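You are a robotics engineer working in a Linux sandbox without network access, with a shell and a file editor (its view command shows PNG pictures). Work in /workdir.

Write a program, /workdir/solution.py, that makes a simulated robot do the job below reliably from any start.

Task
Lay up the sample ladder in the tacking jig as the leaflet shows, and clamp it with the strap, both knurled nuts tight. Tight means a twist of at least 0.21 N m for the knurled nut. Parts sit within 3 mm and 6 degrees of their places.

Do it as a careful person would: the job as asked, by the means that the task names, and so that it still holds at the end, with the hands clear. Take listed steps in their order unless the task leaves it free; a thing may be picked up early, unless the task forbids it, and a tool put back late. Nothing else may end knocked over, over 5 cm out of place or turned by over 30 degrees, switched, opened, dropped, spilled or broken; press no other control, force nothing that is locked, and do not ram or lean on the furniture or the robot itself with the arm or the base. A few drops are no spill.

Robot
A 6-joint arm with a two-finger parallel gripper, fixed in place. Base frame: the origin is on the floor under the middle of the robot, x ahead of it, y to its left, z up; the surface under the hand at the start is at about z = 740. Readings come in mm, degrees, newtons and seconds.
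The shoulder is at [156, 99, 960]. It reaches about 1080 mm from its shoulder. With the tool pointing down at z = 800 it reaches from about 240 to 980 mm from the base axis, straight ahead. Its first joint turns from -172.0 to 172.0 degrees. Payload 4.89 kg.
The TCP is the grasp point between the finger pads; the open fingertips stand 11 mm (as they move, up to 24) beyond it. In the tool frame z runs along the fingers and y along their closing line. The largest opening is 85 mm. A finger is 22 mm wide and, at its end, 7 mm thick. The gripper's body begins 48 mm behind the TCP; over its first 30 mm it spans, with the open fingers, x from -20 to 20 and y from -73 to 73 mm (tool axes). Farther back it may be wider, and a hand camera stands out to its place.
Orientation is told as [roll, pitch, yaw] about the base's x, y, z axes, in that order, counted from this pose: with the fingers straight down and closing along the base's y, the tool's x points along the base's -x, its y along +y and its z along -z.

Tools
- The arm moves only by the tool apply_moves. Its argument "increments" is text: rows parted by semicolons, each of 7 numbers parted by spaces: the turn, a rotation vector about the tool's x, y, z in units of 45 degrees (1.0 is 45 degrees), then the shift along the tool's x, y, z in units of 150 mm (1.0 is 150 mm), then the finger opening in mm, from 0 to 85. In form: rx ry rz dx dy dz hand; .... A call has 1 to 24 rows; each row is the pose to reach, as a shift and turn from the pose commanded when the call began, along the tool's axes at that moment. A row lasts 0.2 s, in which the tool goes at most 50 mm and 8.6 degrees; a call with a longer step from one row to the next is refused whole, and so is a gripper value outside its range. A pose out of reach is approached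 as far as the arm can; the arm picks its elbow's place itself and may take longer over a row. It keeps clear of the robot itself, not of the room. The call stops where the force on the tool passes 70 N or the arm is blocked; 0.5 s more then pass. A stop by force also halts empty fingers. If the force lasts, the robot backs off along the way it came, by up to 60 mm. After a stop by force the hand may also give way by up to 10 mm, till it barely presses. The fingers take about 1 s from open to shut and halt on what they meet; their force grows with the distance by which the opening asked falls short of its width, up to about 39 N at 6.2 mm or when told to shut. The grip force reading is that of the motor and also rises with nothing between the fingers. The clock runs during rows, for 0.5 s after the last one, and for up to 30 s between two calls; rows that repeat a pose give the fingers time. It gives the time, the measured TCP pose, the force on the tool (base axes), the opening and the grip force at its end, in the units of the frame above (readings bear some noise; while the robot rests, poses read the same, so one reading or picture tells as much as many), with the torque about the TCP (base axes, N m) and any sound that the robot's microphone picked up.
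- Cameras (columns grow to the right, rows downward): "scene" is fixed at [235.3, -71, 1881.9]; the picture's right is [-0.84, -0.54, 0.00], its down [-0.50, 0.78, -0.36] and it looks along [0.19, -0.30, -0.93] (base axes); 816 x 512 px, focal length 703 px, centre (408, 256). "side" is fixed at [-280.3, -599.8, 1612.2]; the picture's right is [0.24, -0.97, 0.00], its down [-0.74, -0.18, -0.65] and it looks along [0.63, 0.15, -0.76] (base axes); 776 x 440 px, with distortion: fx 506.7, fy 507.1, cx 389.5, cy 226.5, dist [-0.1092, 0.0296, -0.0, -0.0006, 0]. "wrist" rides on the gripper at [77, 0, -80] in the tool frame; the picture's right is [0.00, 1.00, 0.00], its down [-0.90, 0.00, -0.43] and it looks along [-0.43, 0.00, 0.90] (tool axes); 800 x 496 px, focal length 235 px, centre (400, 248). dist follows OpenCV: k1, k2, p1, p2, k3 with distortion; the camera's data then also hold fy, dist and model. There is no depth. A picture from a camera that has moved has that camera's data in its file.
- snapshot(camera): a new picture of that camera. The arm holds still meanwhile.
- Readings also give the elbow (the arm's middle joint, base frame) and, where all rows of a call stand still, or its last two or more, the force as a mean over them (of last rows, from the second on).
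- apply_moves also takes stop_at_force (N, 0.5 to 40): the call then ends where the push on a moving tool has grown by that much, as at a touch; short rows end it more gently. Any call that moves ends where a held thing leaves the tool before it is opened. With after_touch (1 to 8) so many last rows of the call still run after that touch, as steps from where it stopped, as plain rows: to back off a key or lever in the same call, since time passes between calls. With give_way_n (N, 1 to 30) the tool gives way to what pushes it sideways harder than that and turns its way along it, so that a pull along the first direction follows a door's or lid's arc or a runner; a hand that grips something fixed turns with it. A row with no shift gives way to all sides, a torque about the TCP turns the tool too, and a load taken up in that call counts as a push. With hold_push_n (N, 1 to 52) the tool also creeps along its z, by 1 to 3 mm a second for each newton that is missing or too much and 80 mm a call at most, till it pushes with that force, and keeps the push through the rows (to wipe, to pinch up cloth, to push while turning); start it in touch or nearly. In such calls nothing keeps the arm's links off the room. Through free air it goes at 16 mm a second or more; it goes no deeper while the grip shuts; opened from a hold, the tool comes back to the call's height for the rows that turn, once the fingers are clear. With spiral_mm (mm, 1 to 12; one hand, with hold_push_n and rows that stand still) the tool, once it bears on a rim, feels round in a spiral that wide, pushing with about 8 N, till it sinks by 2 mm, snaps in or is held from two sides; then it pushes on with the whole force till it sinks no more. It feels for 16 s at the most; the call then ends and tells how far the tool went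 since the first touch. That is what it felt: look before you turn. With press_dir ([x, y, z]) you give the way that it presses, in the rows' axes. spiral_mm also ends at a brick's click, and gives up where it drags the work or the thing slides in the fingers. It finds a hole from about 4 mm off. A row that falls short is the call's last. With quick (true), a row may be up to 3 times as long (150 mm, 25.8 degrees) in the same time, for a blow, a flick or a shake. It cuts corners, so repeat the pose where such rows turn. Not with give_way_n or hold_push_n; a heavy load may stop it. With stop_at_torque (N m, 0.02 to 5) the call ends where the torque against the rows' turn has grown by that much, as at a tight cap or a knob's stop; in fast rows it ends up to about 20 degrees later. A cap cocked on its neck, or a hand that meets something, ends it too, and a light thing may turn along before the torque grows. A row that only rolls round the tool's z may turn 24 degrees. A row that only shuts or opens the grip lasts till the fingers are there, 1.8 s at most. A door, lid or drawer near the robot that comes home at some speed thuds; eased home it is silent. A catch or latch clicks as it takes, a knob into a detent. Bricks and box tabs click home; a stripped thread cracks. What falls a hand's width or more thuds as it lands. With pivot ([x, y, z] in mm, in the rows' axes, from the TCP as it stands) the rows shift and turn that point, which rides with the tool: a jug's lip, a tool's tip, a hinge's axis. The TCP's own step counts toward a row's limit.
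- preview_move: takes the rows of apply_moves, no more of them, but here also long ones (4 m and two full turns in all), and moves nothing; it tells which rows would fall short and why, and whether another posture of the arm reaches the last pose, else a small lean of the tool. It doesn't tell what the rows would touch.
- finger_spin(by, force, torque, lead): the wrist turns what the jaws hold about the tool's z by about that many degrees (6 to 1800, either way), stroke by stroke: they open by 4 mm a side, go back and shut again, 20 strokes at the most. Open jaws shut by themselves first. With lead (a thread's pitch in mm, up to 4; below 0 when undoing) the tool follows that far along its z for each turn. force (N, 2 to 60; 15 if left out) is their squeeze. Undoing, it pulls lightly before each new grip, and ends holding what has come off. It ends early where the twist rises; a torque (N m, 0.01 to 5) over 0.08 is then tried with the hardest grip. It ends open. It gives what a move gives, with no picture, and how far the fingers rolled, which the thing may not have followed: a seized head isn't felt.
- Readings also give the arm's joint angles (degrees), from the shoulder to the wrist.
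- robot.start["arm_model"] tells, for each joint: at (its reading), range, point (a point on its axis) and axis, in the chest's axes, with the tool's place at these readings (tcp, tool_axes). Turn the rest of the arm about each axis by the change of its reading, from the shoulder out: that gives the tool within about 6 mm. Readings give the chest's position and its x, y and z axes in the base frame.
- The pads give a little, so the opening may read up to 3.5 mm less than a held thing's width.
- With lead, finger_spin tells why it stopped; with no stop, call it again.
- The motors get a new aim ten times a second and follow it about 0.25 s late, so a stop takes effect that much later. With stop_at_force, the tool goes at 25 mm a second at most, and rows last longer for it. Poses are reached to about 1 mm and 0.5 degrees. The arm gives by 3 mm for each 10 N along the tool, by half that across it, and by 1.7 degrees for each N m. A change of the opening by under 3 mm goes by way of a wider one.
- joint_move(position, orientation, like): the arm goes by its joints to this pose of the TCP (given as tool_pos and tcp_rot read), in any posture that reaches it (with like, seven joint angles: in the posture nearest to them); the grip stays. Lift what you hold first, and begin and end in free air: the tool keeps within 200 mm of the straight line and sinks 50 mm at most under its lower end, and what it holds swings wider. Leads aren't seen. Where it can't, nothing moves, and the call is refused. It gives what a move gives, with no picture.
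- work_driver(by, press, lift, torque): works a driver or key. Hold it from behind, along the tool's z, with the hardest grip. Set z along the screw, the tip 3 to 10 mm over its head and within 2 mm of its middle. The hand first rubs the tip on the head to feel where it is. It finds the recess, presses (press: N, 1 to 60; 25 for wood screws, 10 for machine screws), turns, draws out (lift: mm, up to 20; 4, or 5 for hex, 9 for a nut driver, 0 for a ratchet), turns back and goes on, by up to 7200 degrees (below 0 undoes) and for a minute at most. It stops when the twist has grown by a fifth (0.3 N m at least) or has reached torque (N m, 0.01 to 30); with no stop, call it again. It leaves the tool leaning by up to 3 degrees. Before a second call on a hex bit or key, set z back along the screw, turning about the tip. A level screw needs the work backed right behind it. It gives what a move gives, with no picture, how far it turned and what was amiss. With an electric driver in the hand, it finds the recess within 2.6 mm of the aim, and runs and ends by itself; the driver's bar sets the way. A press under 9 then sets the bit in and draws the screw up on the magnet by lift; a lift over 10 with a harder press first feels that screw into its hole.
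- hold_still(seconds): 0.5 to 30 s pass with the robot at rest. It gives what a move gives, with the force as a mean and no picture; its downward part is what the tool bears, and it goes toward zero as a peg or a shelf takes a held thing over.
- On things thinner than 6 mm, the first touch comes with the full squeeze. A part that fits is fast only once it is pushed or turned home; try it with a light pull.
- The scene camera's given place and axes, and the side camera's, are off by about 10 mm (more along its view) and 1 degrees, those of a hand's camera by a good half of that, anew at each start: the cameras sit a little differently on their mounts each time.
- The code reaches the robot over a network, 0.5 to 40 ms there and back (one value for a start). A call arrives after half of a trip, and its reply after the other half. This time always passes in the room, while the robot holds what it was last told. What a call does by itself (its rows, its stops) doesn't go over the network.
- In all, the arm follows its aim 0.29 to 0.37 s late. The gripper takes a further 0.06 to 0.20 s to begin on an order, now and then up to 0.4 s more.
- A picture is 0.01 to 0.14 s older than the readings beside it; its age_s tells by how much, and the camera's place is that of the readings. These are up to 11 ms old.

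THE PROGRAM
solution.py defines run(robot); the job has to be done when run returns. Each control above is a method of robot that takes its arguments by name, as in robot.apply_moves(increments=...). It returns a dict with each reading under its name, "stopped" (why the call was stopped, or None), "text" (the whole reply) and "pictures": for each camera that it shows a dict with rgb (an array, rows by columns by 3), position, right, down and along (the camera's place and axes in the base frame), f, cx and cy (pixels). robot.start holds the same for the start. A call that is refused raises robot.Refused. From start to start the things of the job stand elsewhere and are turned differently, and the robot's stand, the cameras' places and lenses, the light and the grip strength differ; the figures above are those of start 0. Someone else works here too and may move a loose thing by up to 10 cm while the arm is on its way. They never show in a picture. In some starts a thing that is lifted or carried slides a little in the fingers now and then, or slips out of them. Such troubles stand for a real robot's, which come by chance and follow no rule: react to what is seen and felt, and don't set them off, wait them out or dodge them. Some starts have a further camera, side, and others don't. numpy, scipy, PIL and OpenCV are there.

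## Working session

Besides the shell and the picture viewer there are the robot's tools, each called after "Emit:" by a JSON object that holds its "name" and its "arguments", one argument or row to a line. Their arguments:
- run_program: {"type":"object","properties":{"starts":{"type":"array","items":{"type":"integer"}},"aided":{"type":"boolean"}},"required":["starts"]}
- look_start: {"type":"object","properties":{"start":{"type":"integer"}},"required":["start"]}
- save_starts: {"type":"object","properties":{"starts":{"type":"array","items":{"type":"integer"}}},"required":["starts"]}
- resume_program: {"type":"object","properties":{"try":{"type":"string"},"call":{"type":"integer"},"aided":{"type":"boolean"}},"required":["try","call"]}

Start 0 reads:
time_s: 0.0
tool_pos: [503.3, -244.6, 1066.1]
tcp_rot: [-0.1, 0.1, 0.1]
ft_force: [0.6, 0.0, -0.2]
moment: [0.01, 0.01, -0.02]
grip_width: 85.1
gripper_force: 0.0
joint angles: [-44.2, 0.5, 0.0, 100.8, 101.4, 90.1, -44.3]
elbow: [68.6, 0.9, 1386.2]
chest position: [0.0, -0.1, 960.0]
chest axes: [[1.0, 0.0004, 0.0], [-0.0004, 1.0, 0.0], [0.0, 0.0, 1.0]]
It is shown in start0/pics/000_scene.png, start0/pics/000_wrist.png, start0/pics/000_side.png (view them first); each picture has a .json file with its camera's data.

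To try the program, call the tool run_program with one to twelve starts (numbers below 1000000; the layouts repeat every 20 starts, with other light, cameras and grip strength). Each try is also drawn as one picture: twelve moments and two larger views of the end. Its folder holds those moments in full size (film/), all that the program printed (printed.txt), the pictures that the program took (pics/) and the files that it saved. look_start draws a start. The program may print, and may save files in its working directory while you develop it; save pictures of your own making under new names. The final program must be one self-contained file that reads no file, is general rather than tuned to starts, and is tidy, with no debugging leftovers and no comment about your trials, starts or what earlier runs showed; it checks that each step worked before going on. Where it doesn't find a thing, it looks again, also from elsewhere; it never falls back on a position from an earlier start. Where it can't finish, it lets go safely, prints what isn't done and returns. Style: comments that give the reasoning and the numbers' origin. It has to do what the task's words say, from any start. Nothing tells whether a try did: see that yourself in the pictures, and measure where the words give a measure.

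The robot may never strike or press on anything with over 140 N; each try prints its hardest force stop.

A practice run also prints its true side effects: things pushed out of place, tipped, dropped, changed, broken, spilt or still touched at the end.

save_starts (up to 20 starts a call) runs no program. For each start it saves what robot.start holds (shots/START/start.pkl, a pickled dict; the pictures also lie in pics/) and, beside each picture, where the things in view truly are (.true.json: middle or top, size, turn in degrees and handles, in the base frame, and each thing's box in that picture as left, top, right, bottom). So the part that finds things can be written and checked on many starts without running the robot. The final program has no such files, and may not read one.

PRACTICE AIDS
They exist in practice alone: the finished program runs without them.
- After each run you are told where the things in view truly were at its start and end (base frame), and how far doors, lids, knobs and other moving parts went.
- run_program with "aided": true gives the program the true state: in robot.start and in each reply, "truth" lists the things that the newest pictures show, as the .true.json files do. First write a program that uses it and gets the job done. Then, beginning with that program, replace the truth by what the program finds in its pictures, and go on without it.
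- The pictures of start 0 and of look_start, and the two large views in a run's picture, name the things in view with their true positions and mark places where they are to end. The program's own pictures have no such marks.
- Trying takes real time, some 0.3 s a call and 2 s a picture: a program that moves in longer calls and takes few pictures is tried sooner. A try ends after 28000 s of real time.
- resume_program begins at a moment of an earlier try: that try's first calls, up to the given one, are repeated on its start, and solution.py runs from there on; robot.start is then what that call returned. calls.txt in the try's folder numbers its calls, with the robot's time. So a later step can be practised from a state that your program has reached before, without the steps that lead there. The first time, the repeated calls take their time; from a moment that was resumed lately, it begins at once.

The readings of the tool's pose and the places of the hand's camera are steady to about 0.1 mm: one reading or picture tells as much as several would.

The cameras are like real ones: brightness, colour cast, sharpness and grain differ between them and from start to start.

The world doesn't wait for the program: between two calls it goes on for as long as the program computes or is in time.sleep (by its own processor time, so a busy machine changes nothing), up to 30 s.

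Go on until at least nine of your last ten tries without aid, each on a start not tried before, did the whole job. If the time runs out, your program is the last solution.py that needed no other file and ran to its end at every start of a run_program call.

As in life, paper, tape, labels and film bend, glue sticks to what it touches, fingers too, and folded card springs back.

```bash
cd /workdir; ls -laR . | head -50; cat start0/pics/*.json; nproc; free -g
```

```text
.:
total 16
drwxr-xr-x  4 agent agent 4096 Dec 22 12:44 .
drwxr-xr-x 22 root  root  4096 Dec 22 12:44 ..
drwxr-xr-x  2 agent agent 4096 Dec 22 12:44 pics
drwxr-xr-x  3 agent agent 4096 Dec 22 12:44 start0

./pics:
total 8
drwxr-xr-x 2 agent agent 4096 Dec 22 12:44 .
drwxr-xr-x 4 agent agent 4096 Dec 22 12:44 ..

./start0:
total 12
drwxr-xr-x 3 agent agent 4096 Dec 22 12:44 .
drwxr-xr-x 4 agent agent 4096 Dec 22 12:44 ..
drwxr-xr-x 2 agent agent 4096 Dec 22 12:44 pics

./start0/pics:
total 1488
drwxr-xr-x 2 agent agent   4096 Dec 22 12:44 .
drwxr-xr-x 3 agent agent   4096 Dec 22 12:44 ..
-rw-r--r-- 1 agent agent    196 Jan  1  1970 000_scene.json
-rw-r--r-- 1 agent agent 513841 Jan  1  1970 000_scene.png
-rw-r--r-- 1 agent agent    275 Jan  1  1970 000_side.json
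-rw-r--r-- 1 agent agent 450132 Jan  1  1970 000_side.png
-rw-r--r-- 1 agent agent    192 Jan  1  1970 000_wrist.json
-rw-r--r-- 1 agent agent 533573 Jan  1  1970 000_wrist.png
{"position": [235.3, -71.0, 1881.9], "right": [-0.8411, -0.541, 0.0], "down": [-0.5048, 0.7848, -0.3596], "along": [0.1945, -0.3025, -0.9331], "f": 703.4, "cx": 408.0, "cy": 256.0, "age_s": 0.088}{"position": [-280.3, -599.8, 1612.2], "right": [0.2361, -0.9717, 0.0], "down": [-0.7387, -0.1795, -0.6496], "along": [0.6313, 0.1534, -0.7602], "f": 506.7, "cx": 389.5, "cy": 226.5, "fy": 507.1, "dist": [-0.1092, 0.0296, -0.0, -0.0006, 0], "model": "radial", "age_s": 0.108}{"position": [425.6, -245.7, 1146.2], "right": [-0.0002, 1.0, -0.0013], "down": [0.9029, 0.0008, 0.43], "along": [0.43, -0.0011, -0.9029], "f": 234.7, "cx": 400.0, "cy": 248.0, "age_s": 0.029}2
               total        used        free      shared  buff/cache   available
Mem:               3           0           3           0           0           3
Swap:              0           0           0
```

View /workdir/start0/pics/000_scene.png

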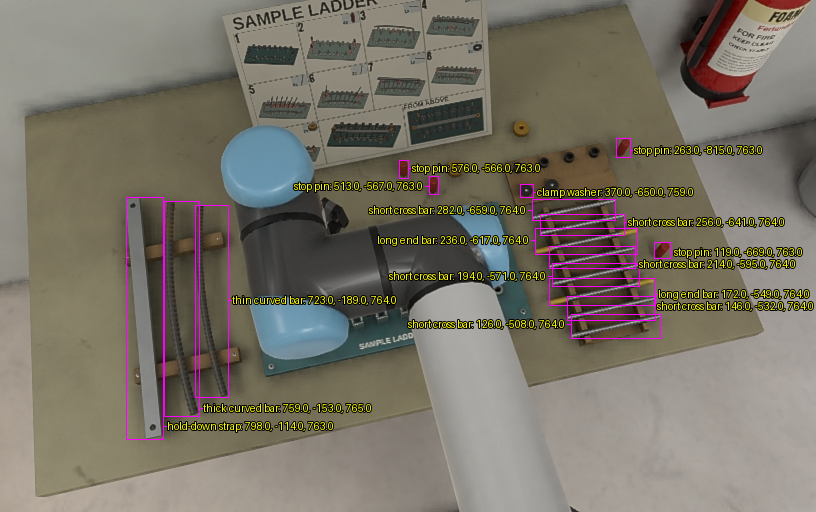

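View /workdir/start0/pics/000_wrist.png

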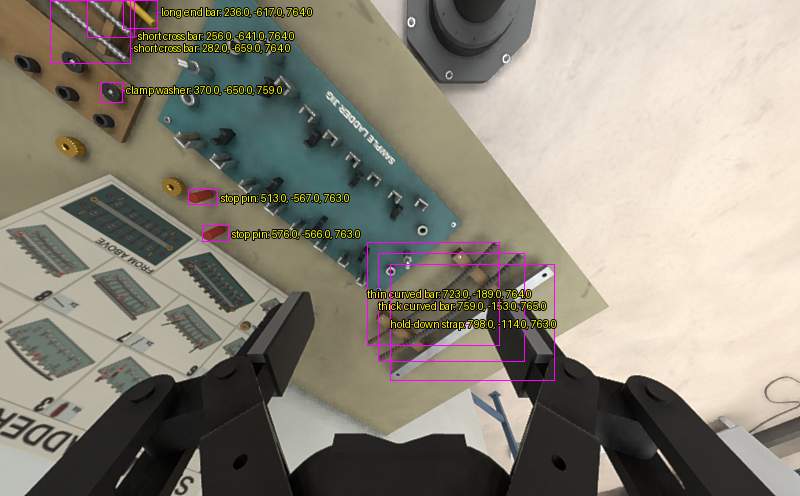

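View /workdir/start0/pics/000_side.png

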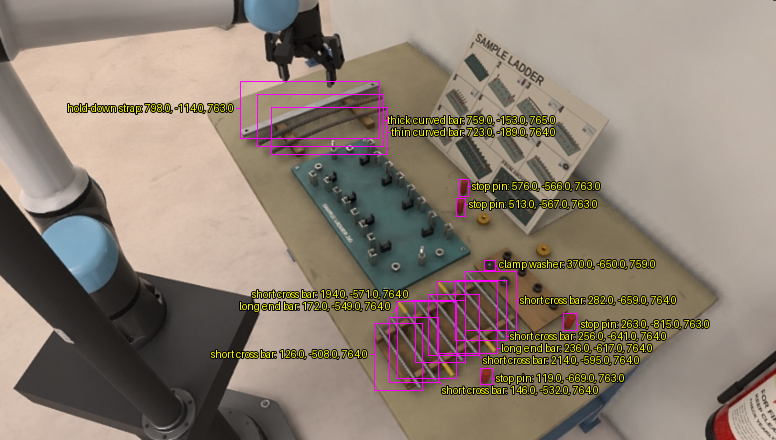

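Emit:
{"name": "save_starts", "arguments": {
  "starts": [0,1,2,3,4,5,6,7,8,9,10,11,12,13,14,15,16,17,18,19]
}}

```text
shots/0: start.pkl, pics/000_scene.true.json, pics/000_wrist.true.json, pics/000_side.true.json
shots/1: start.pkl, pics/000_scene.true.json, pics/000_wrist.true.json, pics/000_side.true.json
shots/2: start.pkl, pics/000_scene.true.json, pics/000_wrist.true.json, pics/000_side.true.json
shots/3: start.pkl, pics/000_scene.true.json, pics/000_wrist.true.json, pics/000_side.true.json
shots/4: start.pkl, pics/000_scene.true.json, pics/000_wrist.true.json, pics/000_side.true.json
shots/5: start.pkl, pics/000_scene.true.json, pics/000_wrist.true.json, pics/000_side.true.json
shots/6: start.pkl, pics/000_scene.true.json, pics/000_wrist.true.json, pics/000_side.true.json
shots/7: start.pkl, pics/000_scene.true.json, pics/000_wrist.true.json, pics/000_side.true.json
shots/8: start.pkl, pics/000_scene.true.json, pics/000_wrist.true.json, pics/000_side.true.json
shots/9: start.pkl, pics/000_scene.true.json, pics/000_wrist.true.json, pics/000_side.true.json
shots/10: start.pkl, pics/000_scene.true.json, pics/000_wrist.true.json, pics/000_side.true.json
shots/11: start.pkl, pics/000_scene.true.json, pics/000_wrist.true.json, pics/000_side.true.json
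shots/12: start.pkl, pics/000_scene.true.json, pics/000_wrist.true.json, pics/000_side.true.json
shots/13: start.pkl, pics/000_scene.true.json, pics/000_wrist.true.json, pics/000_side.true.json
shots/14: start.pkl, pics/000_scene.true.json, pics/000_wrist.true.json, pics/000_side.true.json
shots/15: start.pkl, pics/000_scene.true.json, pics/000_wrist.true.json, pics/000_side.true.json
shots/16: start.pkl, pics/000_scene.true.json, pics/000_wrist.true.json, pics/000_side.true.json
shots/17: start.pkl, pics/000_scene.true.json, pics/000_wrist.true.json, pics/000_side.true.json
shots/18: start.pkl, pics/000_scene.true.json, pics/000_wrist.true.json, pics/000_side.true.json
shots/19: start.pkl, pics/000_scene.true.json, pics/000_wrist.true.json, pics/000_side.true.json
```

```bash
cd /workdir; ls -R shots | head -40; cat shots/0/pics/*scene.true.json; python3 -c "
import pickle
d=pickle.load(open('shots/0/start.pkl','rb'))
for k,v in d.items():
    if k!='pictures': print(k,v)
"; python3 -V; pip list 2>/dev/null
```

```text
shots:
0
1
10
11
12
13
14
15
16
17
18
19
2
3
4
5
6
7
8
9

shots/0:
pics
start.pkl

shots/0/pics:
000_scene.json
000_scene.png
000_scene.true.json
000_side.json
000_side.png
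000_side.true.json
000_wrist.json
000_wrist.png
000_wrist.true.json

shots/1:
pics
start.pkl
{"time_s": 0.0, "things": [{"name": "thick curved bar", "centre": [759.0, -153.0, 765.0], "size": [378.0, 31.0, 14.0], "yaw": -45.0, "tilt": 0, "foot_top_z": [758.0, 772.0], "box": [164, 201, 199, 416]}, {"name": "thin curved bar", "centre": [723.0, -189.0, 764.0], "size": [342.0, 27.0, 12.0], "yaw": -45.0, "tilt": 0, "foot_top_z": [758.0, 770.0], "box": [195, 205, 228, 397]}, {"name": "long end bar", "centre": [172.0, -549.0, 764.0], "size": [180.0, 8.0, 8.0], "yaw": -135.0, "tilt": 0, "foot_top_z": [760.0, 768.0], "box": [549, 278, 654, 305]}, {"name": "short cross bar", "centre": [126.0, -508.0, 764.0], "size": [150.0, 8.0, 8.0], "yaw": -135.0, "tilt": 0, "foot_top_z": [760.0, 768.0], "box": [571, 314, 660, 338]}, {"name": "short cross bar", "centre": [146.0, -532.0, 764.0], "size": [150.0, 8.0, 8.0], "yaw": -135.0, "tilt": 0, "foot_top_z": [760.0, 768.0], "box": [567, 296, 655, 320]}, {"name": "short cross bar", "centre": [194.0, -571.0, 764.0], "size": [150.0, 8.0, 8.0], "yaw": -135.0, "tilt": 0, "foot_top_z": [760.0, 768.0], "box": [552, 263, 639, 286]}, {"name": "short cross bar", "centre": [214.0, -595.0, 764.0], "size": [150.0, 8.0, 8.0], "yaw": -135.0, "tilt": 0, "foot_top_z": [760.0, 768.0], "box": [549, 246, 635, 268]}, {"name": "short cross bar", "centre": [256.0, -641.0, 764.0], "size": [150.0, 8.0, 8.0], "yaw": -135.0, "tilt": 0, "foot_top_z": [760.0, 768.0], "box": [540, 214, 624, 235]}, {"name": "short cross bar", "centre": [282.0, -659.0, 764.0], "size": [150.0, 8.0, 8.0], "yaw": -135.0, "tilt": 0, "foot_top_z": [760.0, 768.0], "box": [532, 199, 615, 220]}, {"name": "long end bar", "centre": [236.0, -617.0, 764.0], "size": [180.0, 8.0, 8.0], "yaw": -135.0, "tilt":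 0, "foot_top_z": [760.0, 768.0], "box": [535, 228, 637, 254]}, {"name": "stop pin", "centre": [263.0, -815.0, 763.0], "size": [16.0, 16.0, 47.0], "yaw": -82.0, "tilt": 0, "foot_top_z": [740.0, 787.0], "box": [616, 138, 630, 157]}, {"name": "stop pin", "centre": [576.0, -566.0, 763.0], "size": [16.0, 16.0, 47.0], "yaw": -11.0, "tilt": 0, "foot_top_z": [740.0, 787.0], "box": [399, 160, 408, 178]}, {"name": "stop pin", "centre": [513.0, -567.0, 763.0], "size": [16.0, 16.0, 47.0], "yaw": 21.0, "tilt": 0, "foot_top_z": [740.0, 787.0], "box": [429, 176, 438, 194]}, {"name": "stop pin", "centre": [119.0, -669.0, 763.0], "size": [16.0, 16.0, 47.0], "yaw": 140.0, "tilt": 0, "foot_top_z": [740.0, 787.0], "box": [654, 242, 670, 258]}, {"name": "hold-down strap", "centre": [798.0, -114.0, 763.0], "size": [420.0, 24.0, 10.0], "yaw": -45.0, "tilt": 0, "foot_top_z": [758.0, 768.0], "box": [126, 197, 163, 439]}, {"name": "clamp washer", "centre": [370.0, -650.0, 759.0], "size": [23.0, 23.0, 4.0], "yaw": -135.0, "tilt": 0, "foot_top_z": [757.0, 761.0], "box": [520, 184, 533, 197]}]}stopped None
text time_s: 0.0
tool_pos: [503.3, -244.6, 1066.1]
tcp_rot: [-0.1, 0.1, 0.1]
ft_force: [0.6, 0.0, -0.2]
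moment: [0.01, 0.01, -0.02]
grip_width: 85.1
gripper_force: 0.0
joint angles: [-44.2, 0.5, 0.0, 100.8, 101.4, 90.1, -44.3]
elbow: [68.6, 0.9, 1386.2]
chest position: [0.0, -0.1, 960.0]
chest axes: [[1.0, 0.0004, 0.0], [-0.0004, 1.0, 0.0], [0.0, 0.0, 1.0]]
time_s 0.0
tool_pos [503.3, -244.6, 1066.1]
tcp_rot [-0.1, 0.1, 0.1]
ft_force [0.6, 0.0, -0.2]
moment [0.01, 0.01, -0.02]
grip_width 85.1
gripper_force 0.0
joint angles [-44.2, 0.5, 0.0, 100.8, 101.4, 90.1, -44.3]
elbow [68.6, 0.9, 1386.2]
chest position [0.0, -0.1, 960.0]
chest axes [[1.0, 0.0004, 0.0], [-0.0004, 1.0, 0.0], [0.0, 0.0, 1.0]]
arm_model {'at': [-44.23, 0.52, 0.0, 100.82, 101.36, 90.1, -44.26], 'range': [[-170.0, 170.0], [-95.0, 112.0], [0.0, 0.0], [2.0, 164.0], [-66.0, 273.0], [-170.0, 170.0], [-175.0, 175.0]], 'point': [[60.0, 0.0, 0.0], [156.3, 98.9, 0.0], [156.3, 98.9, 0.0], [67.6, 2.3, 425.0], [343.1, -265.8, 347.9], [431.6, -174.8, 347.9], [503.2, -244.7, 248.0]], 'axis': [[0.0, 0.0, 1.0], [0.6975, 0.7166, 0.0], [0.0, 0.0, 0.0], [0.6975, 0.7166, 0.0], [-0.6975, -0.7166, 0.0], [-0.7166, 0.6975, -0.0004], [-0.0009, -0.0015, -1.0]], 'slides': [False, False, False, False, False, False, False], 'tcp': [503.1, -244.9, 105.9], 'tool_axes': [[-1.0, -0.0006, 0.0009], [-0.0006, 1.0, -0.0015], [-0.0009, -0.0015, -1.0]]}
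Python 3.13.15
```

```bash
cd /workdir; python3 -c "
import cv2,numpy,scipy;print(cv2.__version__,numpy.__version__,scipy.__version__)
from PIL import Image
for cam in ['scene','side','wrist']:
  for k in range(0,20,4):
    ims=[Image.open(f'shots/{i}/pics/000_{cam}.png') for i in range(k,k+4)]
    print([i.size for i in ims])
    W=max(i.size[0] for i in ims);H=max(i.size[1] for i in ims)
    m=Image.new('RGB',(2*W,2*H))
    for j,i in enumerate(ims): m.paste(i,((j%2)*W,(j//2)*H))
    m.save(f'pics/m_{cam}_{k}.png')
"; python3 -c "import matplotlib"; which gcc
```

```text
4.12.0 2.3.5 1.16.1
[(816, 512), (816, 512), (816, 512), (816, 512)]
[(816, 512), (816, 512), (816, 512), (816, 512)]
[(816, 512), (816, 512), (816, 512), (816, 512)]
[(816, 512), (816, 512), (816, 512), (816, 512)]
[(816, 512), (816, 512), (816, 512), (816, 512)]
[(776, 440), (776, 440), (776, 440), (776, 440)]
[(776, 440), (776, 440), (776, 440), (776, 440)]
[(776, 440), (776, 440), (776, 440), (776, 440)]
[(776, 440), (776, 440), (776, 440), (776, 440)]
[(776, 440), (776, 440), (776, 440), (776, 440)]
[(800, 496), (800, 496), (800, 496), (800, 496)]
[(800, 496), (800, 496), (800, 496), (800, 496)]
[(800, 496), (800, 496), (800, 496), (800, 496)]
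[(800, 496), (800, 496), (800, 496), (800, 496)]
[(800, 496), (800, 496), (800, 496), (800, 496)]Traceback (most recent call last):
  File "<string>", line 1, in <module>
    import matplotlib
ModuleNotFoundError: No module named 'matplotlib'
which: no gcc in (/usr/local/sbin:/usr/local/bin:/usr/sbin:/usr/bin:/sbin:/bin)
```

View /workdir/pics/m_scene_0.png

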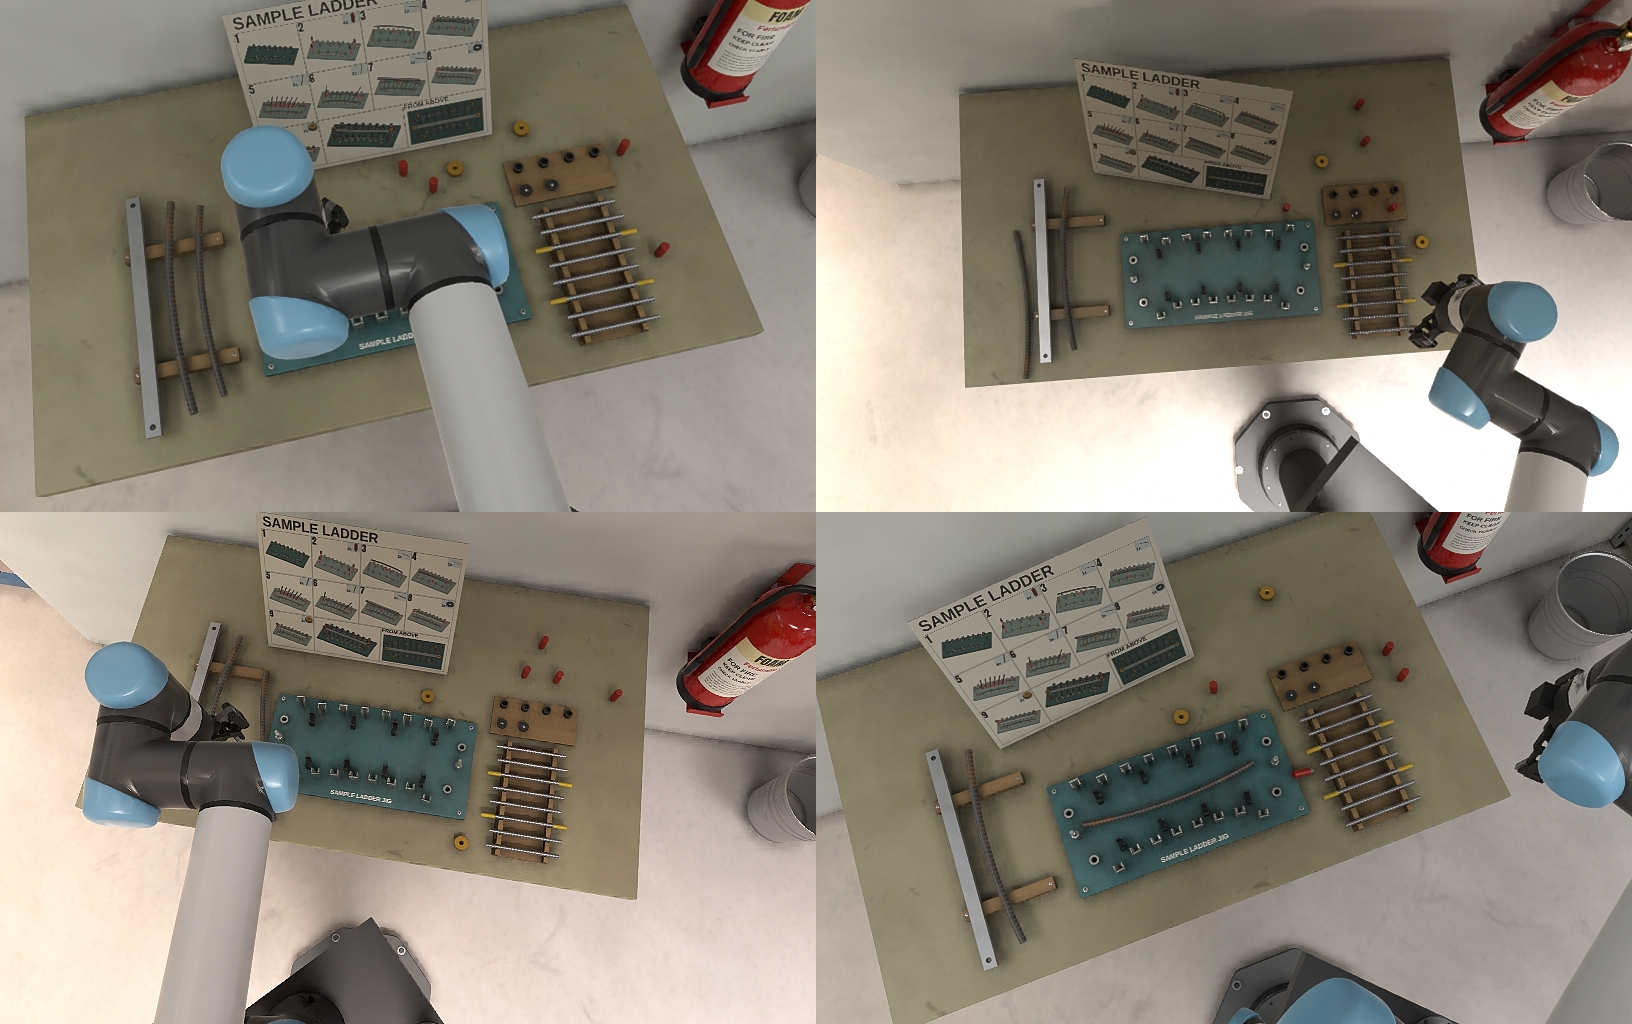

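View /workdir/pics/m_scene_4.png

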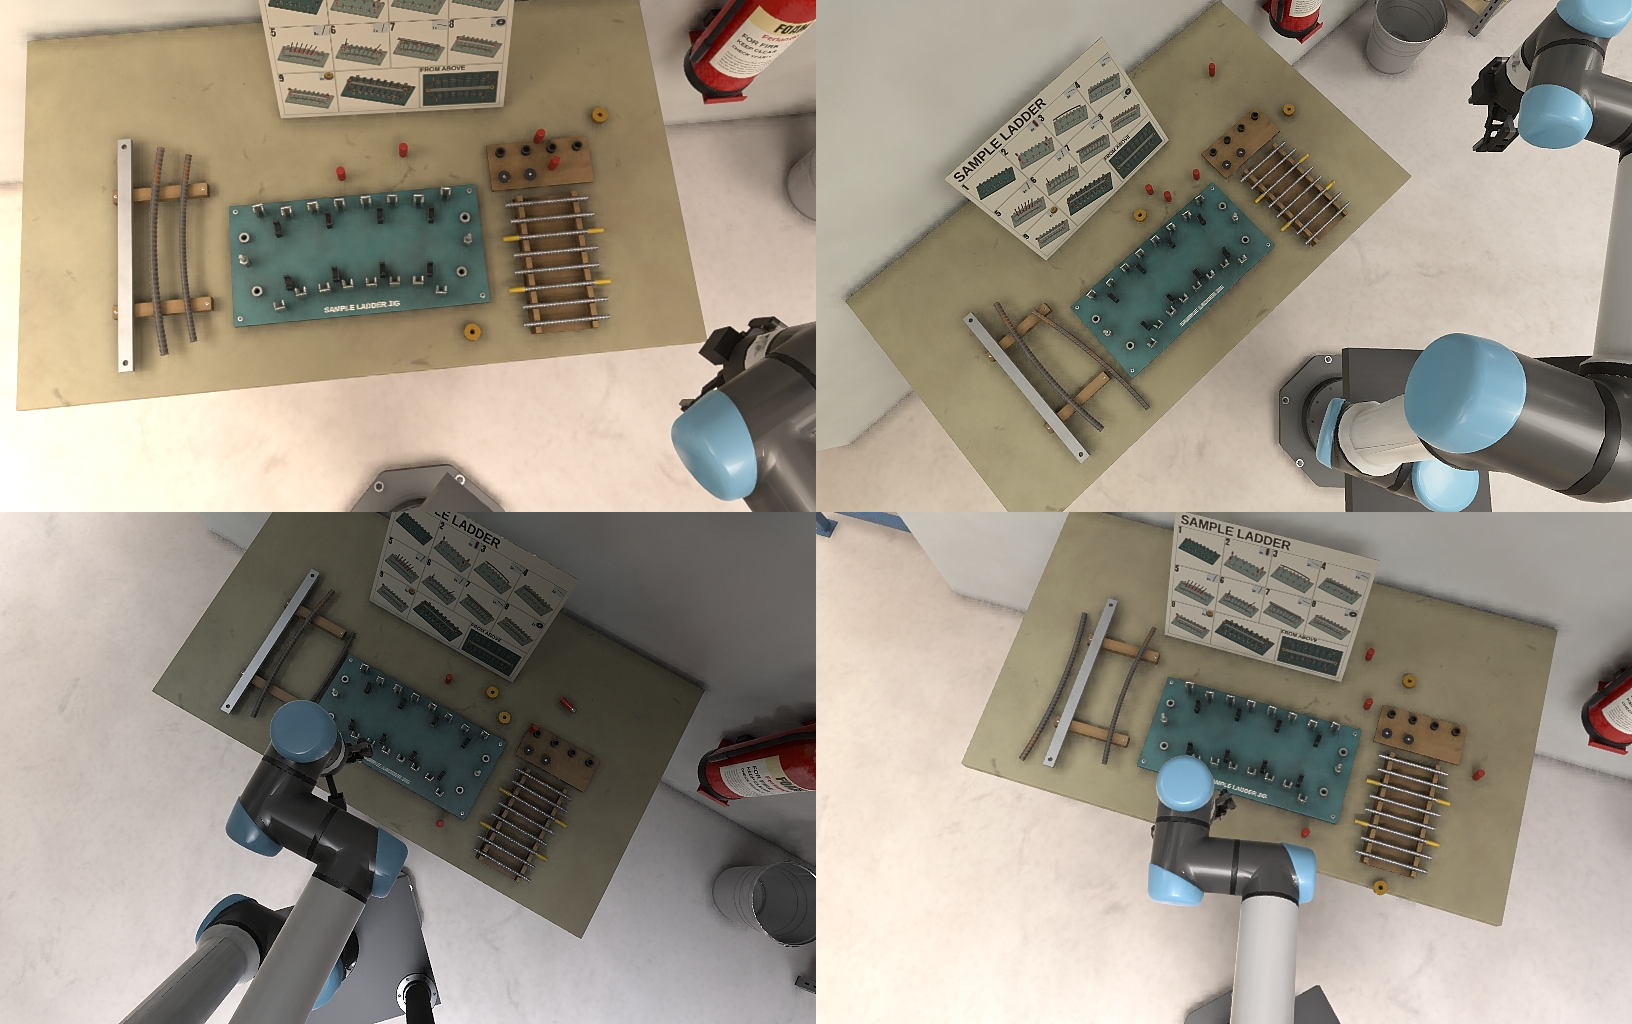

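View /workdir/pics/m_scene_8.png

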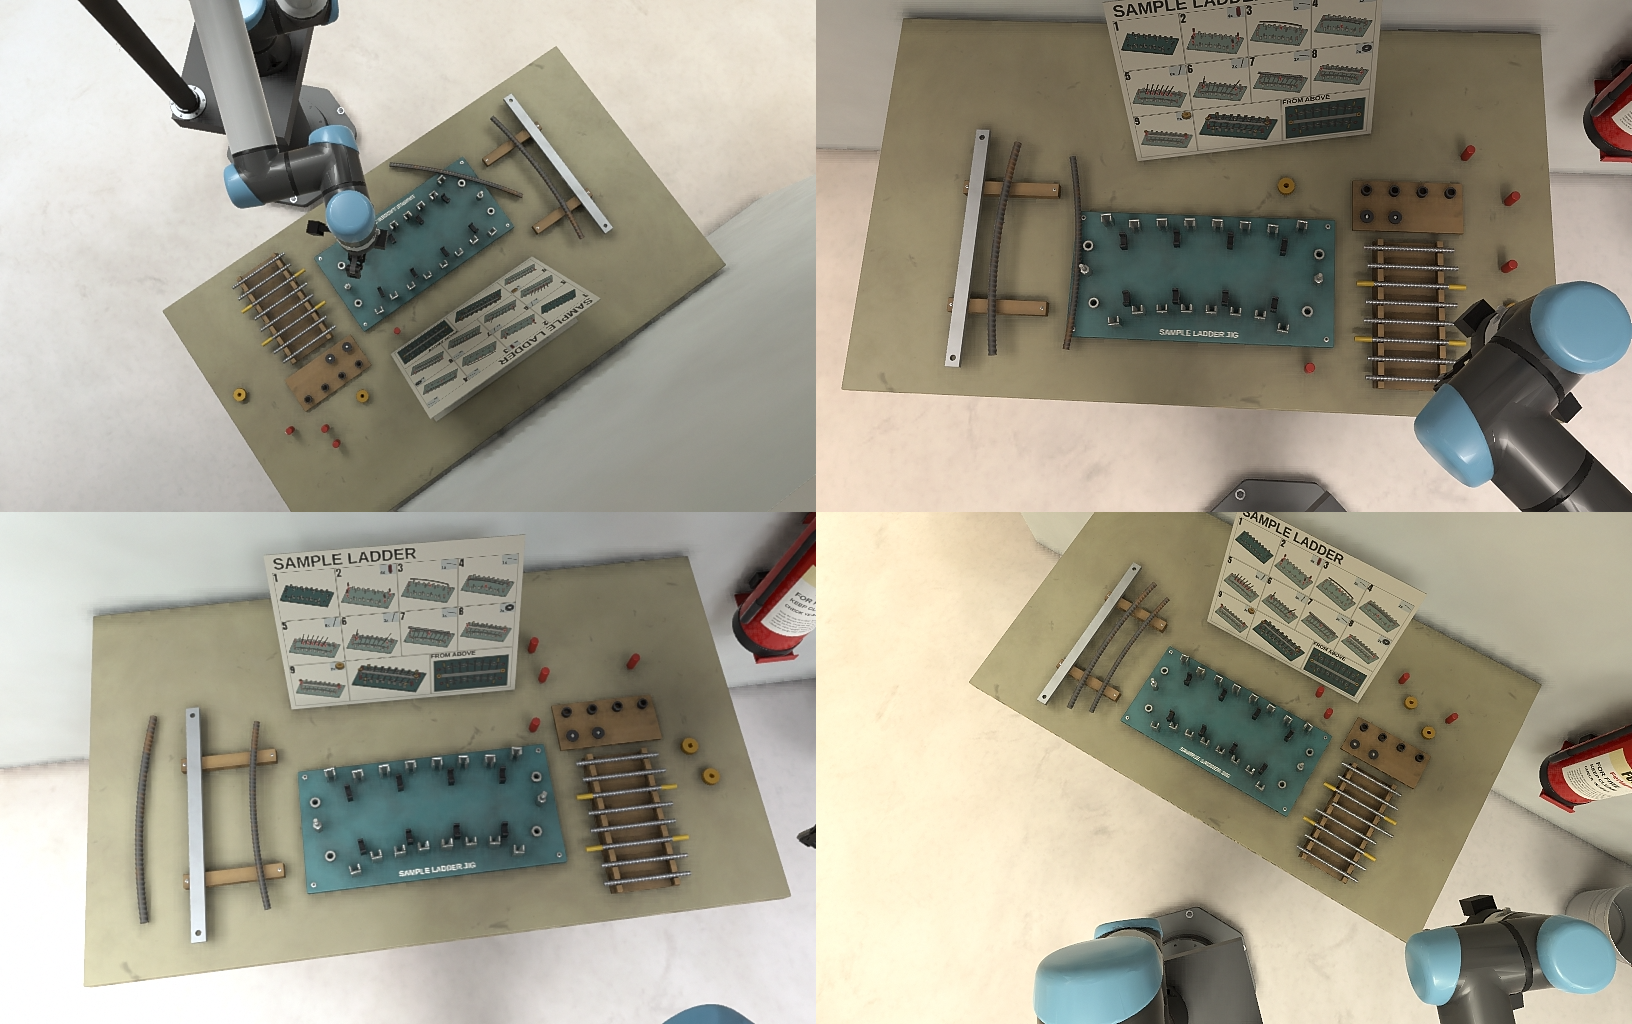

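View /workdir/pics/m_scene_12.png

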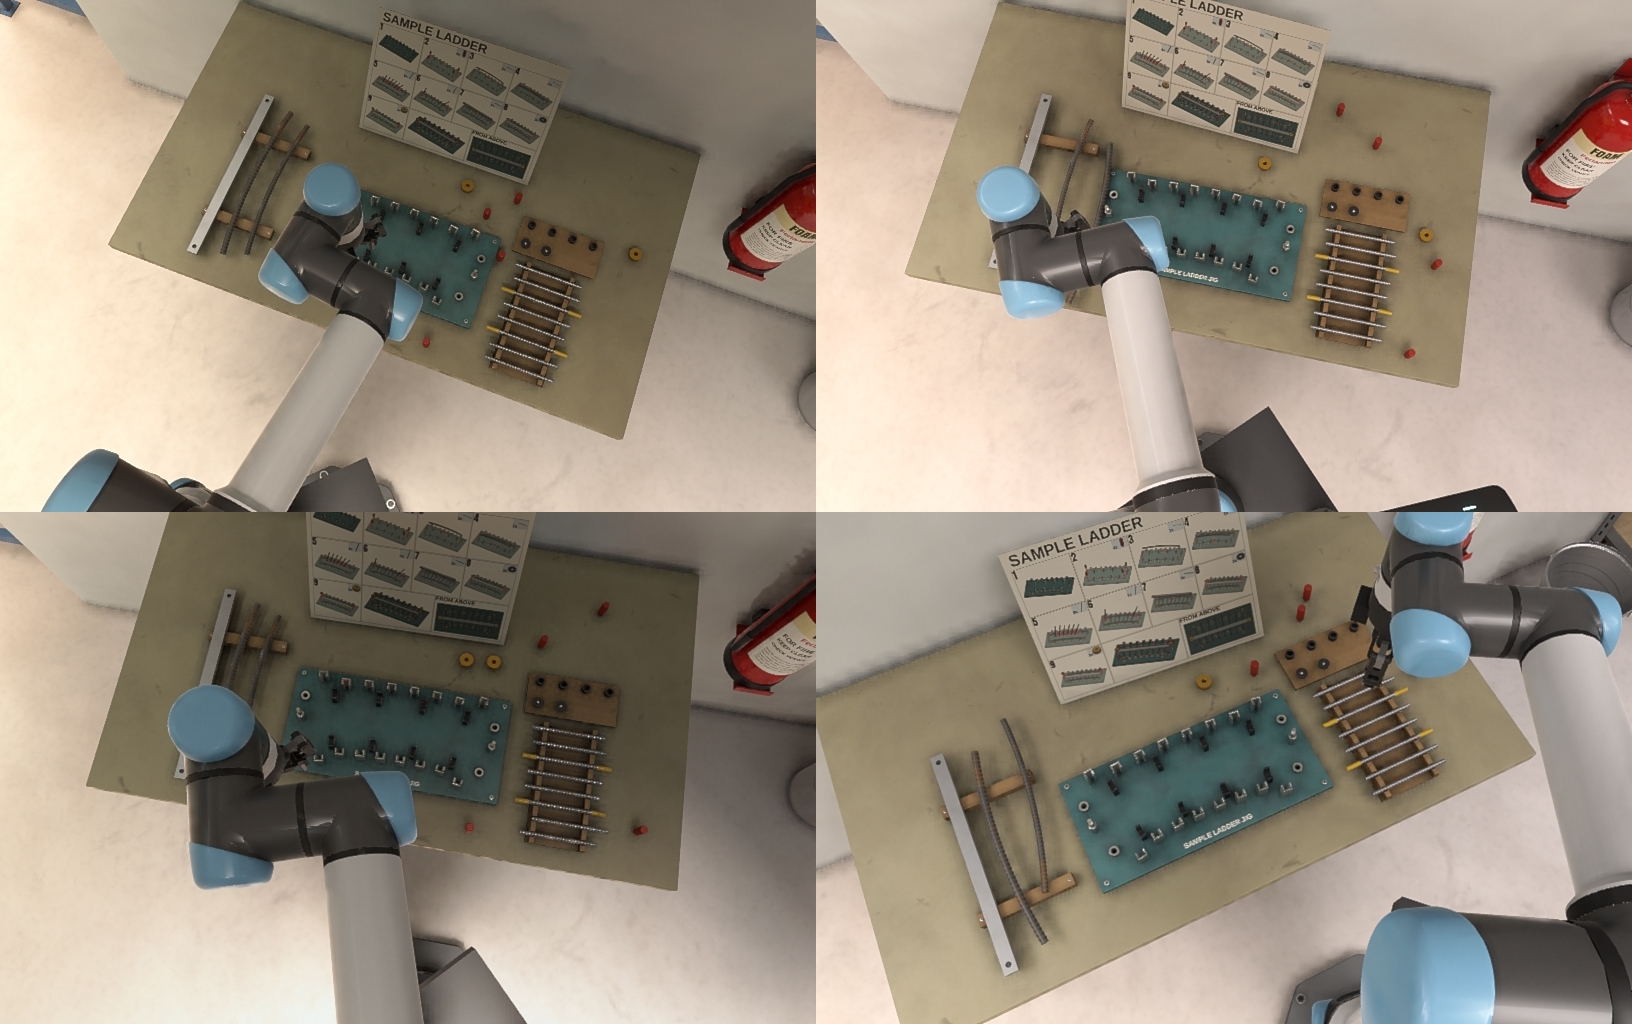

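View /workdir/pics/m_scene_16.png

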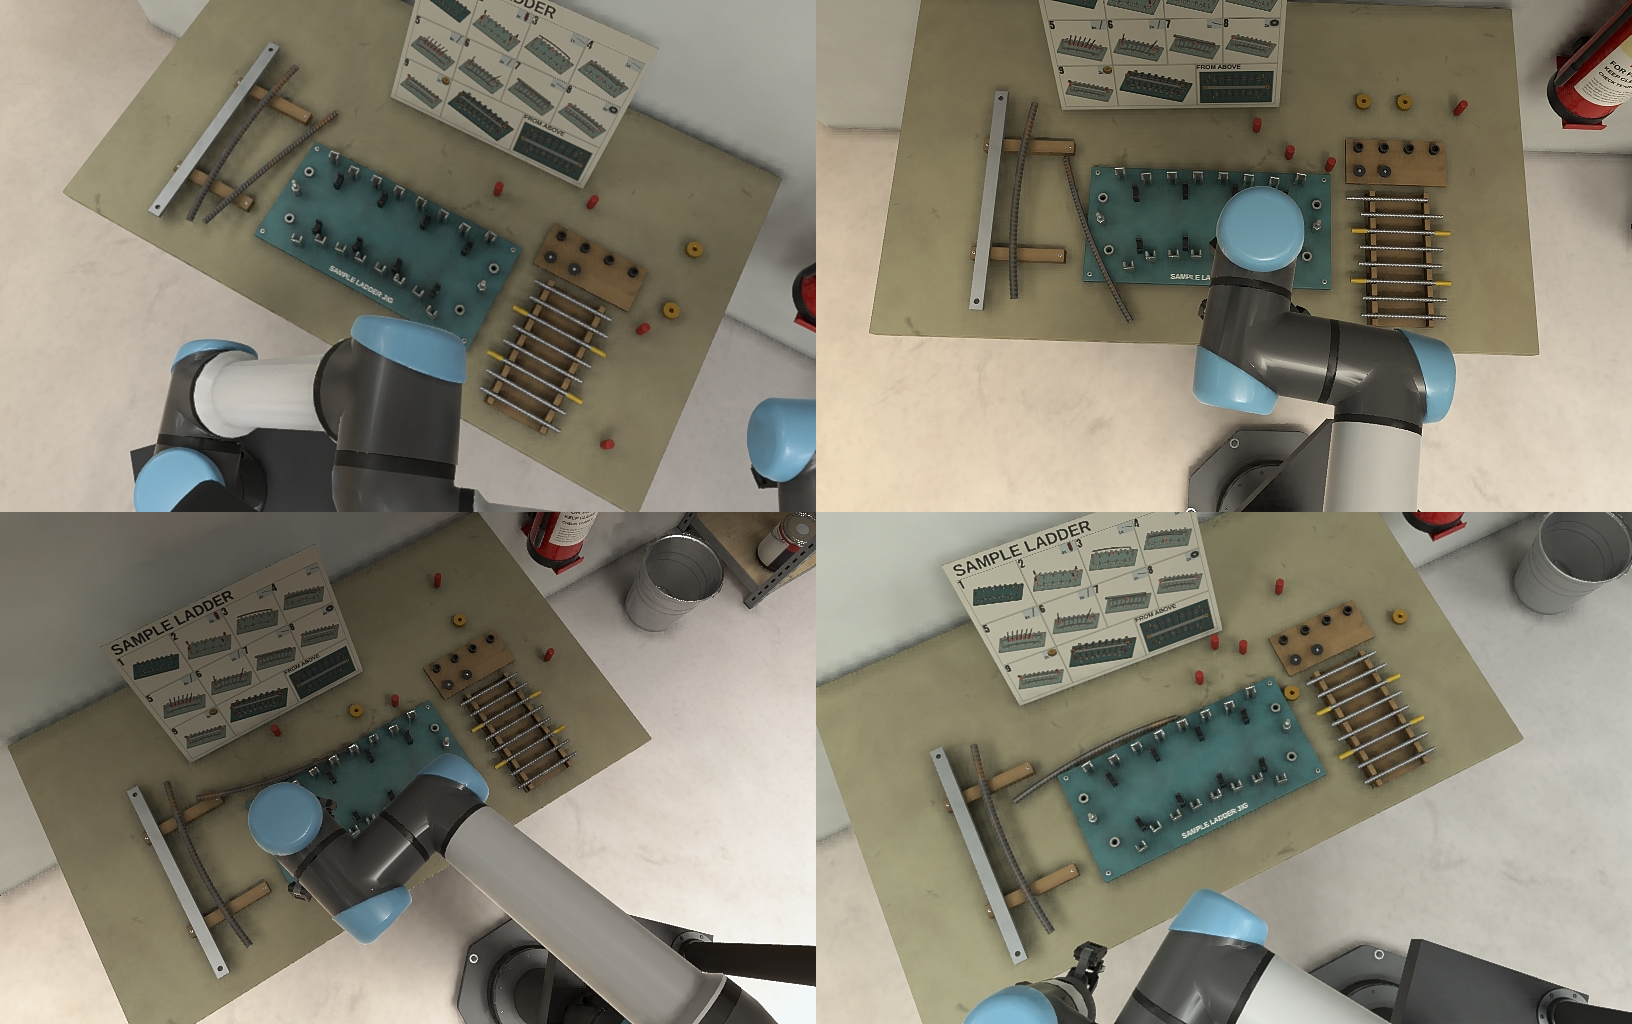

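```bash
cd /workdir; cat > truthlist.py <<'E'
import json,glob,pickle,sys
def things(s):
    T={}
    for f in glob.glob(f'shots/{s}/pics/*.true.json'):
        for t in json.load(open(f))['things']:
            T[(t['name'],tuple(t.get('centre',t.get('top',[]))))]=t
    return [T[k] for k in sorted(T)]
if __name__=='__main__':
  for s in range(20):
    d=pickle.load(open(f'shots/{s}/start.pkl','rb'))
    print('==',s,d['tool_pos'],d['tcp_rot'],d['joint angles'],d['chest position'],list(d['pictures']))
    for t in things(s):
        if 'cross' in t['name'] or 'end bar' in t['name']: 
            continue
        if t['name']=='stop pin' and t['tilt']==0 and t['foot_top_z'][0]==740: continue
        if 'strap' in t['name'] or 'washer' in t['name']:
            if s>3: continue
        print('  ',t['name'],t['centre'],t['size'],t['yaw'],t['tilt'],t['foot_top_z'])
E
python3 truthlist.py
```

```text
== 0 [503.3, -244.6, 1066.1] [-0.1, 0.1, 0.1] [-44.2, 0.5, 0.0, 100.8, 101.4, 90.1, -44.3] [0.0, -0.1, 960.0] ['scene', 'wrist', 'side']
   clamp washer [370.0, -650.0, 759.0] [23.0, 23.0, 4.0] -135.0 0 [757.0, 761.0]
   hold-down strap [798.0, -114.0, 763.0] [420.0, 24.0, 10.0] -45.0 0 [758.0, 768.0]
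   thick curved bar [759.0, -153.0, 765.0] [378.0, 31.0, 14.0] -45.0 0 [758.0, 772.0]
   thin curved bar [723.0, -189.0, 764.0] [342.0, 27.0, 12.0] -45.0 0 [758.0, 770.0]
== 1 [282.7, -481.7, 1005.8] [0.0, 0.0, 0.0] [-79.8, 6.1, 0.0, 104.0, 110.1, 90.0, -79.9] [-0.0, -0.0, 960.0] ['scene', 'wrist', 'side']
   clamp washer [511.0, -579.0, 759.0] [23.0, 23.0, 4.0] -135.0 0 [757.0, 761.0]
   hold-down strap [940.0, -43.0, 763.0] [420.0, 24.0, 10.0] -45.0 0 [758.0, 768.0]
   stop pin [423.0, -672.0, 771.0] [16.0, 16.0, 47.0] -45.0 0 [748.0, 795.0]
   thick curved bar [900.0, -83.0, 765.0] [378.0, 31.0, 14.0] -45.0 0 [758.0, 772.0]
   thin curved bar [925.0, 46.0, 746.0] [342.0, 27.0, 12.0] 137.0 0 [740.0, 752.0]
== 2 [503.1, -164.3, 1061.3] [0.0, 0.0, 0.1] [-36.8, -4.1, 0.0, 106.0, 101.9, 90.0, -36.9] [0.0, 0.0, 960.0] ['scene', 'wrist', 'side']
   clamp washer [335.0, -685.0, 759.0] [23.0, 23.0, 4.0] -135.0 0 [757.0, 761.0]
   hold-down strap [763.0, -149.0, 763.0] [420.0, 24.0, 10.0] -45.0 0 [758.0, 768.0]
   thick curved bar [723.0, -189.0, 765.0] [378.0, 31.0, 14.0] -45.0 0 [758.0, 772.0]
   thin curved bar [594.0, -236.0, 761.0] [342.0, 27.0, 12.0] -29.0 11 [749.0, 772.0]
== 3 [24.0, -604.2, 1082.6] [0.0, 0.0, 0.0] [-106.2, 13.8, 0.0, 83.3, 97.0, 90.0, -106.2] [-0.1, -0.2, 959.9] ['scene', 'wrist', 'side']
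   clamp washer [370.0, -650.0, 759.0] [23.0, 23.0, 4.0] -135.0 0 [757.0, 761.0]
   hold-down strap [798.0, -114.0, 763.0] [420.0, 24.0, 10.0] -45.0 0 [758.0, 768.0]
   stop pin [289.0, -518.0, 753.0] [16.0, 16.0, 47.0] -78.0 67 [733.0, 773.0]
   thick curved bar [759.0, -153.0, 765.0] [378.0, 31.0, 14.0] -45.0 0 [758.0, 772.0]
   thin curved bar [498.0, -370.0, 758.0] [342.0, 27.0, 12.0] 45.0 0 [752.0, 764.0]
== 4 [25.5, -507.6, 1110.2] [0.0, 0.0, 0.0] [-109.2, 0.0, 0.0, 94.8, 94.8, 90.0, -109.2] [-0.0, -0.1, 960.2] ['scene', 'wrist', 'side']
   stop pin [350.0, -756.0, 771.0] [16.0, 16.0, 47.0] -15.0 0 [748.0, 795.0]
   stop pin [401.0, -781.0, 771.0] [16.0, 16.0, 47.0] -130.0 0 [748.0, 795.0]
   thick curved bar [794.0, -189.0, 765.0] [378.0, 31.0, 14.0] -45.0 0 [758.0, 772.0]
   thin curved bar [758.0, -224.0, 764.0] [342.0, 27.0, 12.0] -45.0 0 [758.0, 770.0]
== 5 [-1.0, -597.2, 1097.3] [0.0, 0.0, 0.0] [-108.7, 12.9, 0.0, 82.3, 95.1, 90.0, -108.8] [-0.2, -0.0, 960.0] ['scene', 'wrist', 'side']
   thick curved bar [829.0, -153.0, 765.0] [378.0, 31.0, 14.0] -45.0 0 [758.0, 772.0]
   thin curved bar [730.0, -178.0, 753.0] [342.0, 27.0, 12.0] -37.0 135 [730.0, 776.0]
== 6 [410.9, -139.6, 1045.4] [0.0, 0.0, 0.1] [-42.5, -18.0, 0.0, 119.3, 101.3, 90.0, -42.6] [-0.0, 0.1, 960.0] ['scene', 'wrist', 'side']
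   stop pin [416.0, -601.0, 771.0] [16.0, 16.0, 47.0] 86.0 0 [748.0, 795.0]
   stop pin [455.0, -712.0, 748.0] [16.0, 16.0, 47.0] -61.0 90 [739.0, 757.0]
   thick curved bar [758.0, -83.0, 765.0] [378.0, 31.0, 14.0] -45.0 0 [758.0, 772.0]
   thin curved bar [656.0, -121.0, 746.0] [342.0, 27.0, 12.0] 132.0 0 [740.0, 752.0]
== 7 [504.3, -135.7, 1028.6] [0.0, 0.0, 0.0] [-33.8, -4.1, 0.0, 110.9, 106.8, 90.0, -33.8] [-0.2, -0.1, 960.1] ['scene', 'wrist', 'side']
   thick curved bar [998.0, -24.0, 747.0] [378.0, 31.0, 14.0] 134.0 0 [740.0, 754.0]
   thin curved bar [900.0, -154.0, 764.0] [342.0, 27.0, 12.0] -45.0 0 [758.0, 770.0]
== 8 [420.9, -475.3, 1025.1] [0.0, 0.0, 0.1] [-65.8, 14.2, 0.0, 91.4, 105.6, 90.0, -65.9] [-0.1, 0.0, 960.2] ['scene', 'wrist', 'side']
   thick curved bar [794.0, -189.0, 765.0] [378.0, 31.0, 14.0] -45.0 0 [758.0, 772.0]
   thin curved bar [594.0, -228.0, 754.0] [342.0, 27.0, 12.0] -4.0 46 [738.0, 769.0]
== 9 [199.7, -450.0, 1058.7] [0.0, 0.0, 0.0] [-89.3, -4.2, 0.0, 106.5, 102.2, 90.0, -89.3] [-0.0, -0.1, 960.0] ['scene', 'wrist', 'side']
   thick curved bar [829.0, -83.0, 765.0] [378.0, 31.0, 14.0] -45.0 0 [758.0, 772.0]
   thin curved bar [739.0, -170.0, 758.0] [342.0, 27.0, 12.0] 138.0 0 [752.0, 764.0]
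== 10 [126.4, -613.8, 1005.5] [0.0, 0.0, 0.0] [-96.4, 17.6, 0.0, 89.8, 107.4, 90.0, -96.4] [-0.0, -0.0, 960.0] ['scene', 'wrist', 'side']
   thick curved bar [987.0, -29.0, 747.0] [378.0, 31.0, 14.0] -48.0 0 [740.0, 754.0]
   thin curved bar [829.0, -154.0, 764.0] [342.0, 27.0, 12.0] -45.0 0 [758.0, 770.0]
== 11 [124.8, -547.3, 1058.6] [0.0, 0.0, 0.0] [-97.3, 6.9, 0.0, 95.1, 102.0, 90.0, -97.3] [-0.2, 0.0, 960.2] ['scene', 'wrist', 'side']
   thick curved bar [900.0, -83.0, 765.0] [378.0, 31.0, 14.0] -45.0 0 [758.0, 772.0]
   thin curved bar [864.0, -118.0, 764.0] [342.0, 27.0, 12.0] -45.0 0 [758.0, 770.0]
== 12 [481.9, -328.8, 1064.1] [0.0, 0.0, 0.0] [-52.5, 4.5, 0.0, 96.9, 101.4, 90.0, -52.5] [0.0, 0.1, 960.1] ['scene', 'wrist', 'side']
   thick curved bar [829.0, -224.0, 765.0] [378.0, 31.0, 14.0] -45.0 0 [758.0, 772.0]
   thin curved bar [794.0, -260.0, 764.0] [342.0, 27.0, 12.0] -45.0 0 [758.0, 770.0]
== 13 [559.7, -29.9, 1070.1] [0.0, 0.0, 0.0] [-18.9, -0.4, 0.0, 101.1, 100.7, 90.0, -18.9] [-0.0, 0.0, 959.9] ['scene', 'wrist', 'side']
   thick curved bar [698.0, -125.0, 759.0] [378.0, 31.0, 14.0] 135.0 0 [752.0, 766.0]
   thin curved bar [794.0, -119.0, 764.0] [342.0, 27.0, 12.0] -45.0 0 [758.0, 770.0]
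== 14 [551.5, -100.5, 1080.9] [0.0, 0.0, 0.0] [-27.1, -0.5, 0.0, 99.6, 99.1, 90.0, -27.1] [0.1, -0.2, 959.9] ['scene', 'wrist', 'side']
   thick curved bar [865.0, -118.0, 765.0] [378.0, 31.0, 14.0] -45.0 0 [758.0, 772.0]
   thin curved bar [829.0, -154.0, 764.0] [342.0, 27.0, 12.0] -45.0 0 [758.0, 770.0]
== 15 [326.6, -480.2, 1046.9] [0.0, 0.0, 0.0] [-75.1, 7.0, 0.0, 96.7, 103.7, 90.0, -75.1] [0.0, -0.1, 960.0] ['scene', 'wrist', 'side']
   thick curved bar [829.0, -83.0, 765.0] [378.0, 31.0, 14.0] -45.0 0 [758.0, 772.0]
   thin curved bar [825.0, -169.0, 764.0] [342.0, 27.0, 12.0] 128.0 0 [758.0, 770.0]
== 16 [-113.7, -767.3, 1057.2] [0.0, 0.0, 0.0] [-112.6, 41.9, 0.0, 44.7, 86.6, 90.0, -112.6] [-0.0, -0.1, 959.9] ['scene', 'wrist', 'side']
   thick curved bar [688.0, -153.0, 765.0] [378.0, 31.0, 14.0] -45.0 0 [758.0, 772.0]
   thin curved bar [621.0, -198.0, 758.0] [342.0, 27.0, 12.0] -59.0 47 [727.0, 790.0]
== 17 [391.9, -220.0, 1078.7] [0.0, 0.0, 0.0] [-53.2, -15.5, 0.0, 112.7, 97.1, 90.0, -53.2] [0.2, 0.0, 960.1] ['scene', 'wrist', 'side']
   thick curved bar [829.0, -83.0, 765.0] [378.0, 31.0, 14.0] -45.0 0 [758.0, 772.0]
   thin curved bar [683.0, -131.0, 755.0] [342.0, 27.0, 12.0] -20.0 37 [738.0, 771.0]
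== 18 [606.0, -166.5, 1019.6] [0.0, 0.0, 0.1] [-30.5, 10.9, 0.0, 96.3, 107.2, 90.0, -30.6] [-0.0, 0.1, 960.1] ['scene', 'wrist', 'side']
   thick curved bar [865.0, -118.0, 765.0] [378.0, 31.0, 14.0] -45.0 0 [758.0, 772.0]
   thin curved bar [776.0, -328.0, 761.0] [342.0, 27.0, 12.0] 34.0 15 [748.0, 774.0]
== 19 [616.6, 16.9, 1088.1] [0.0, 0.0, 0.0] [-12.2, 7.0, 0.0, 90.6, 97.6, 90.0, -12.2] [-0.2, 0.0, 960.1] ['scene', 'wrist', 'side']
   thick curved bar [900.0, -153.0, 765.0] [378.0, 31.0, 14.0] -45.0 0 [758.0, 772.0]
   thin curved bar [811.0, -350.0, 746.0] [342.0, 27.0, 12.0] -132.0 0 [740.0, 752.0]
```

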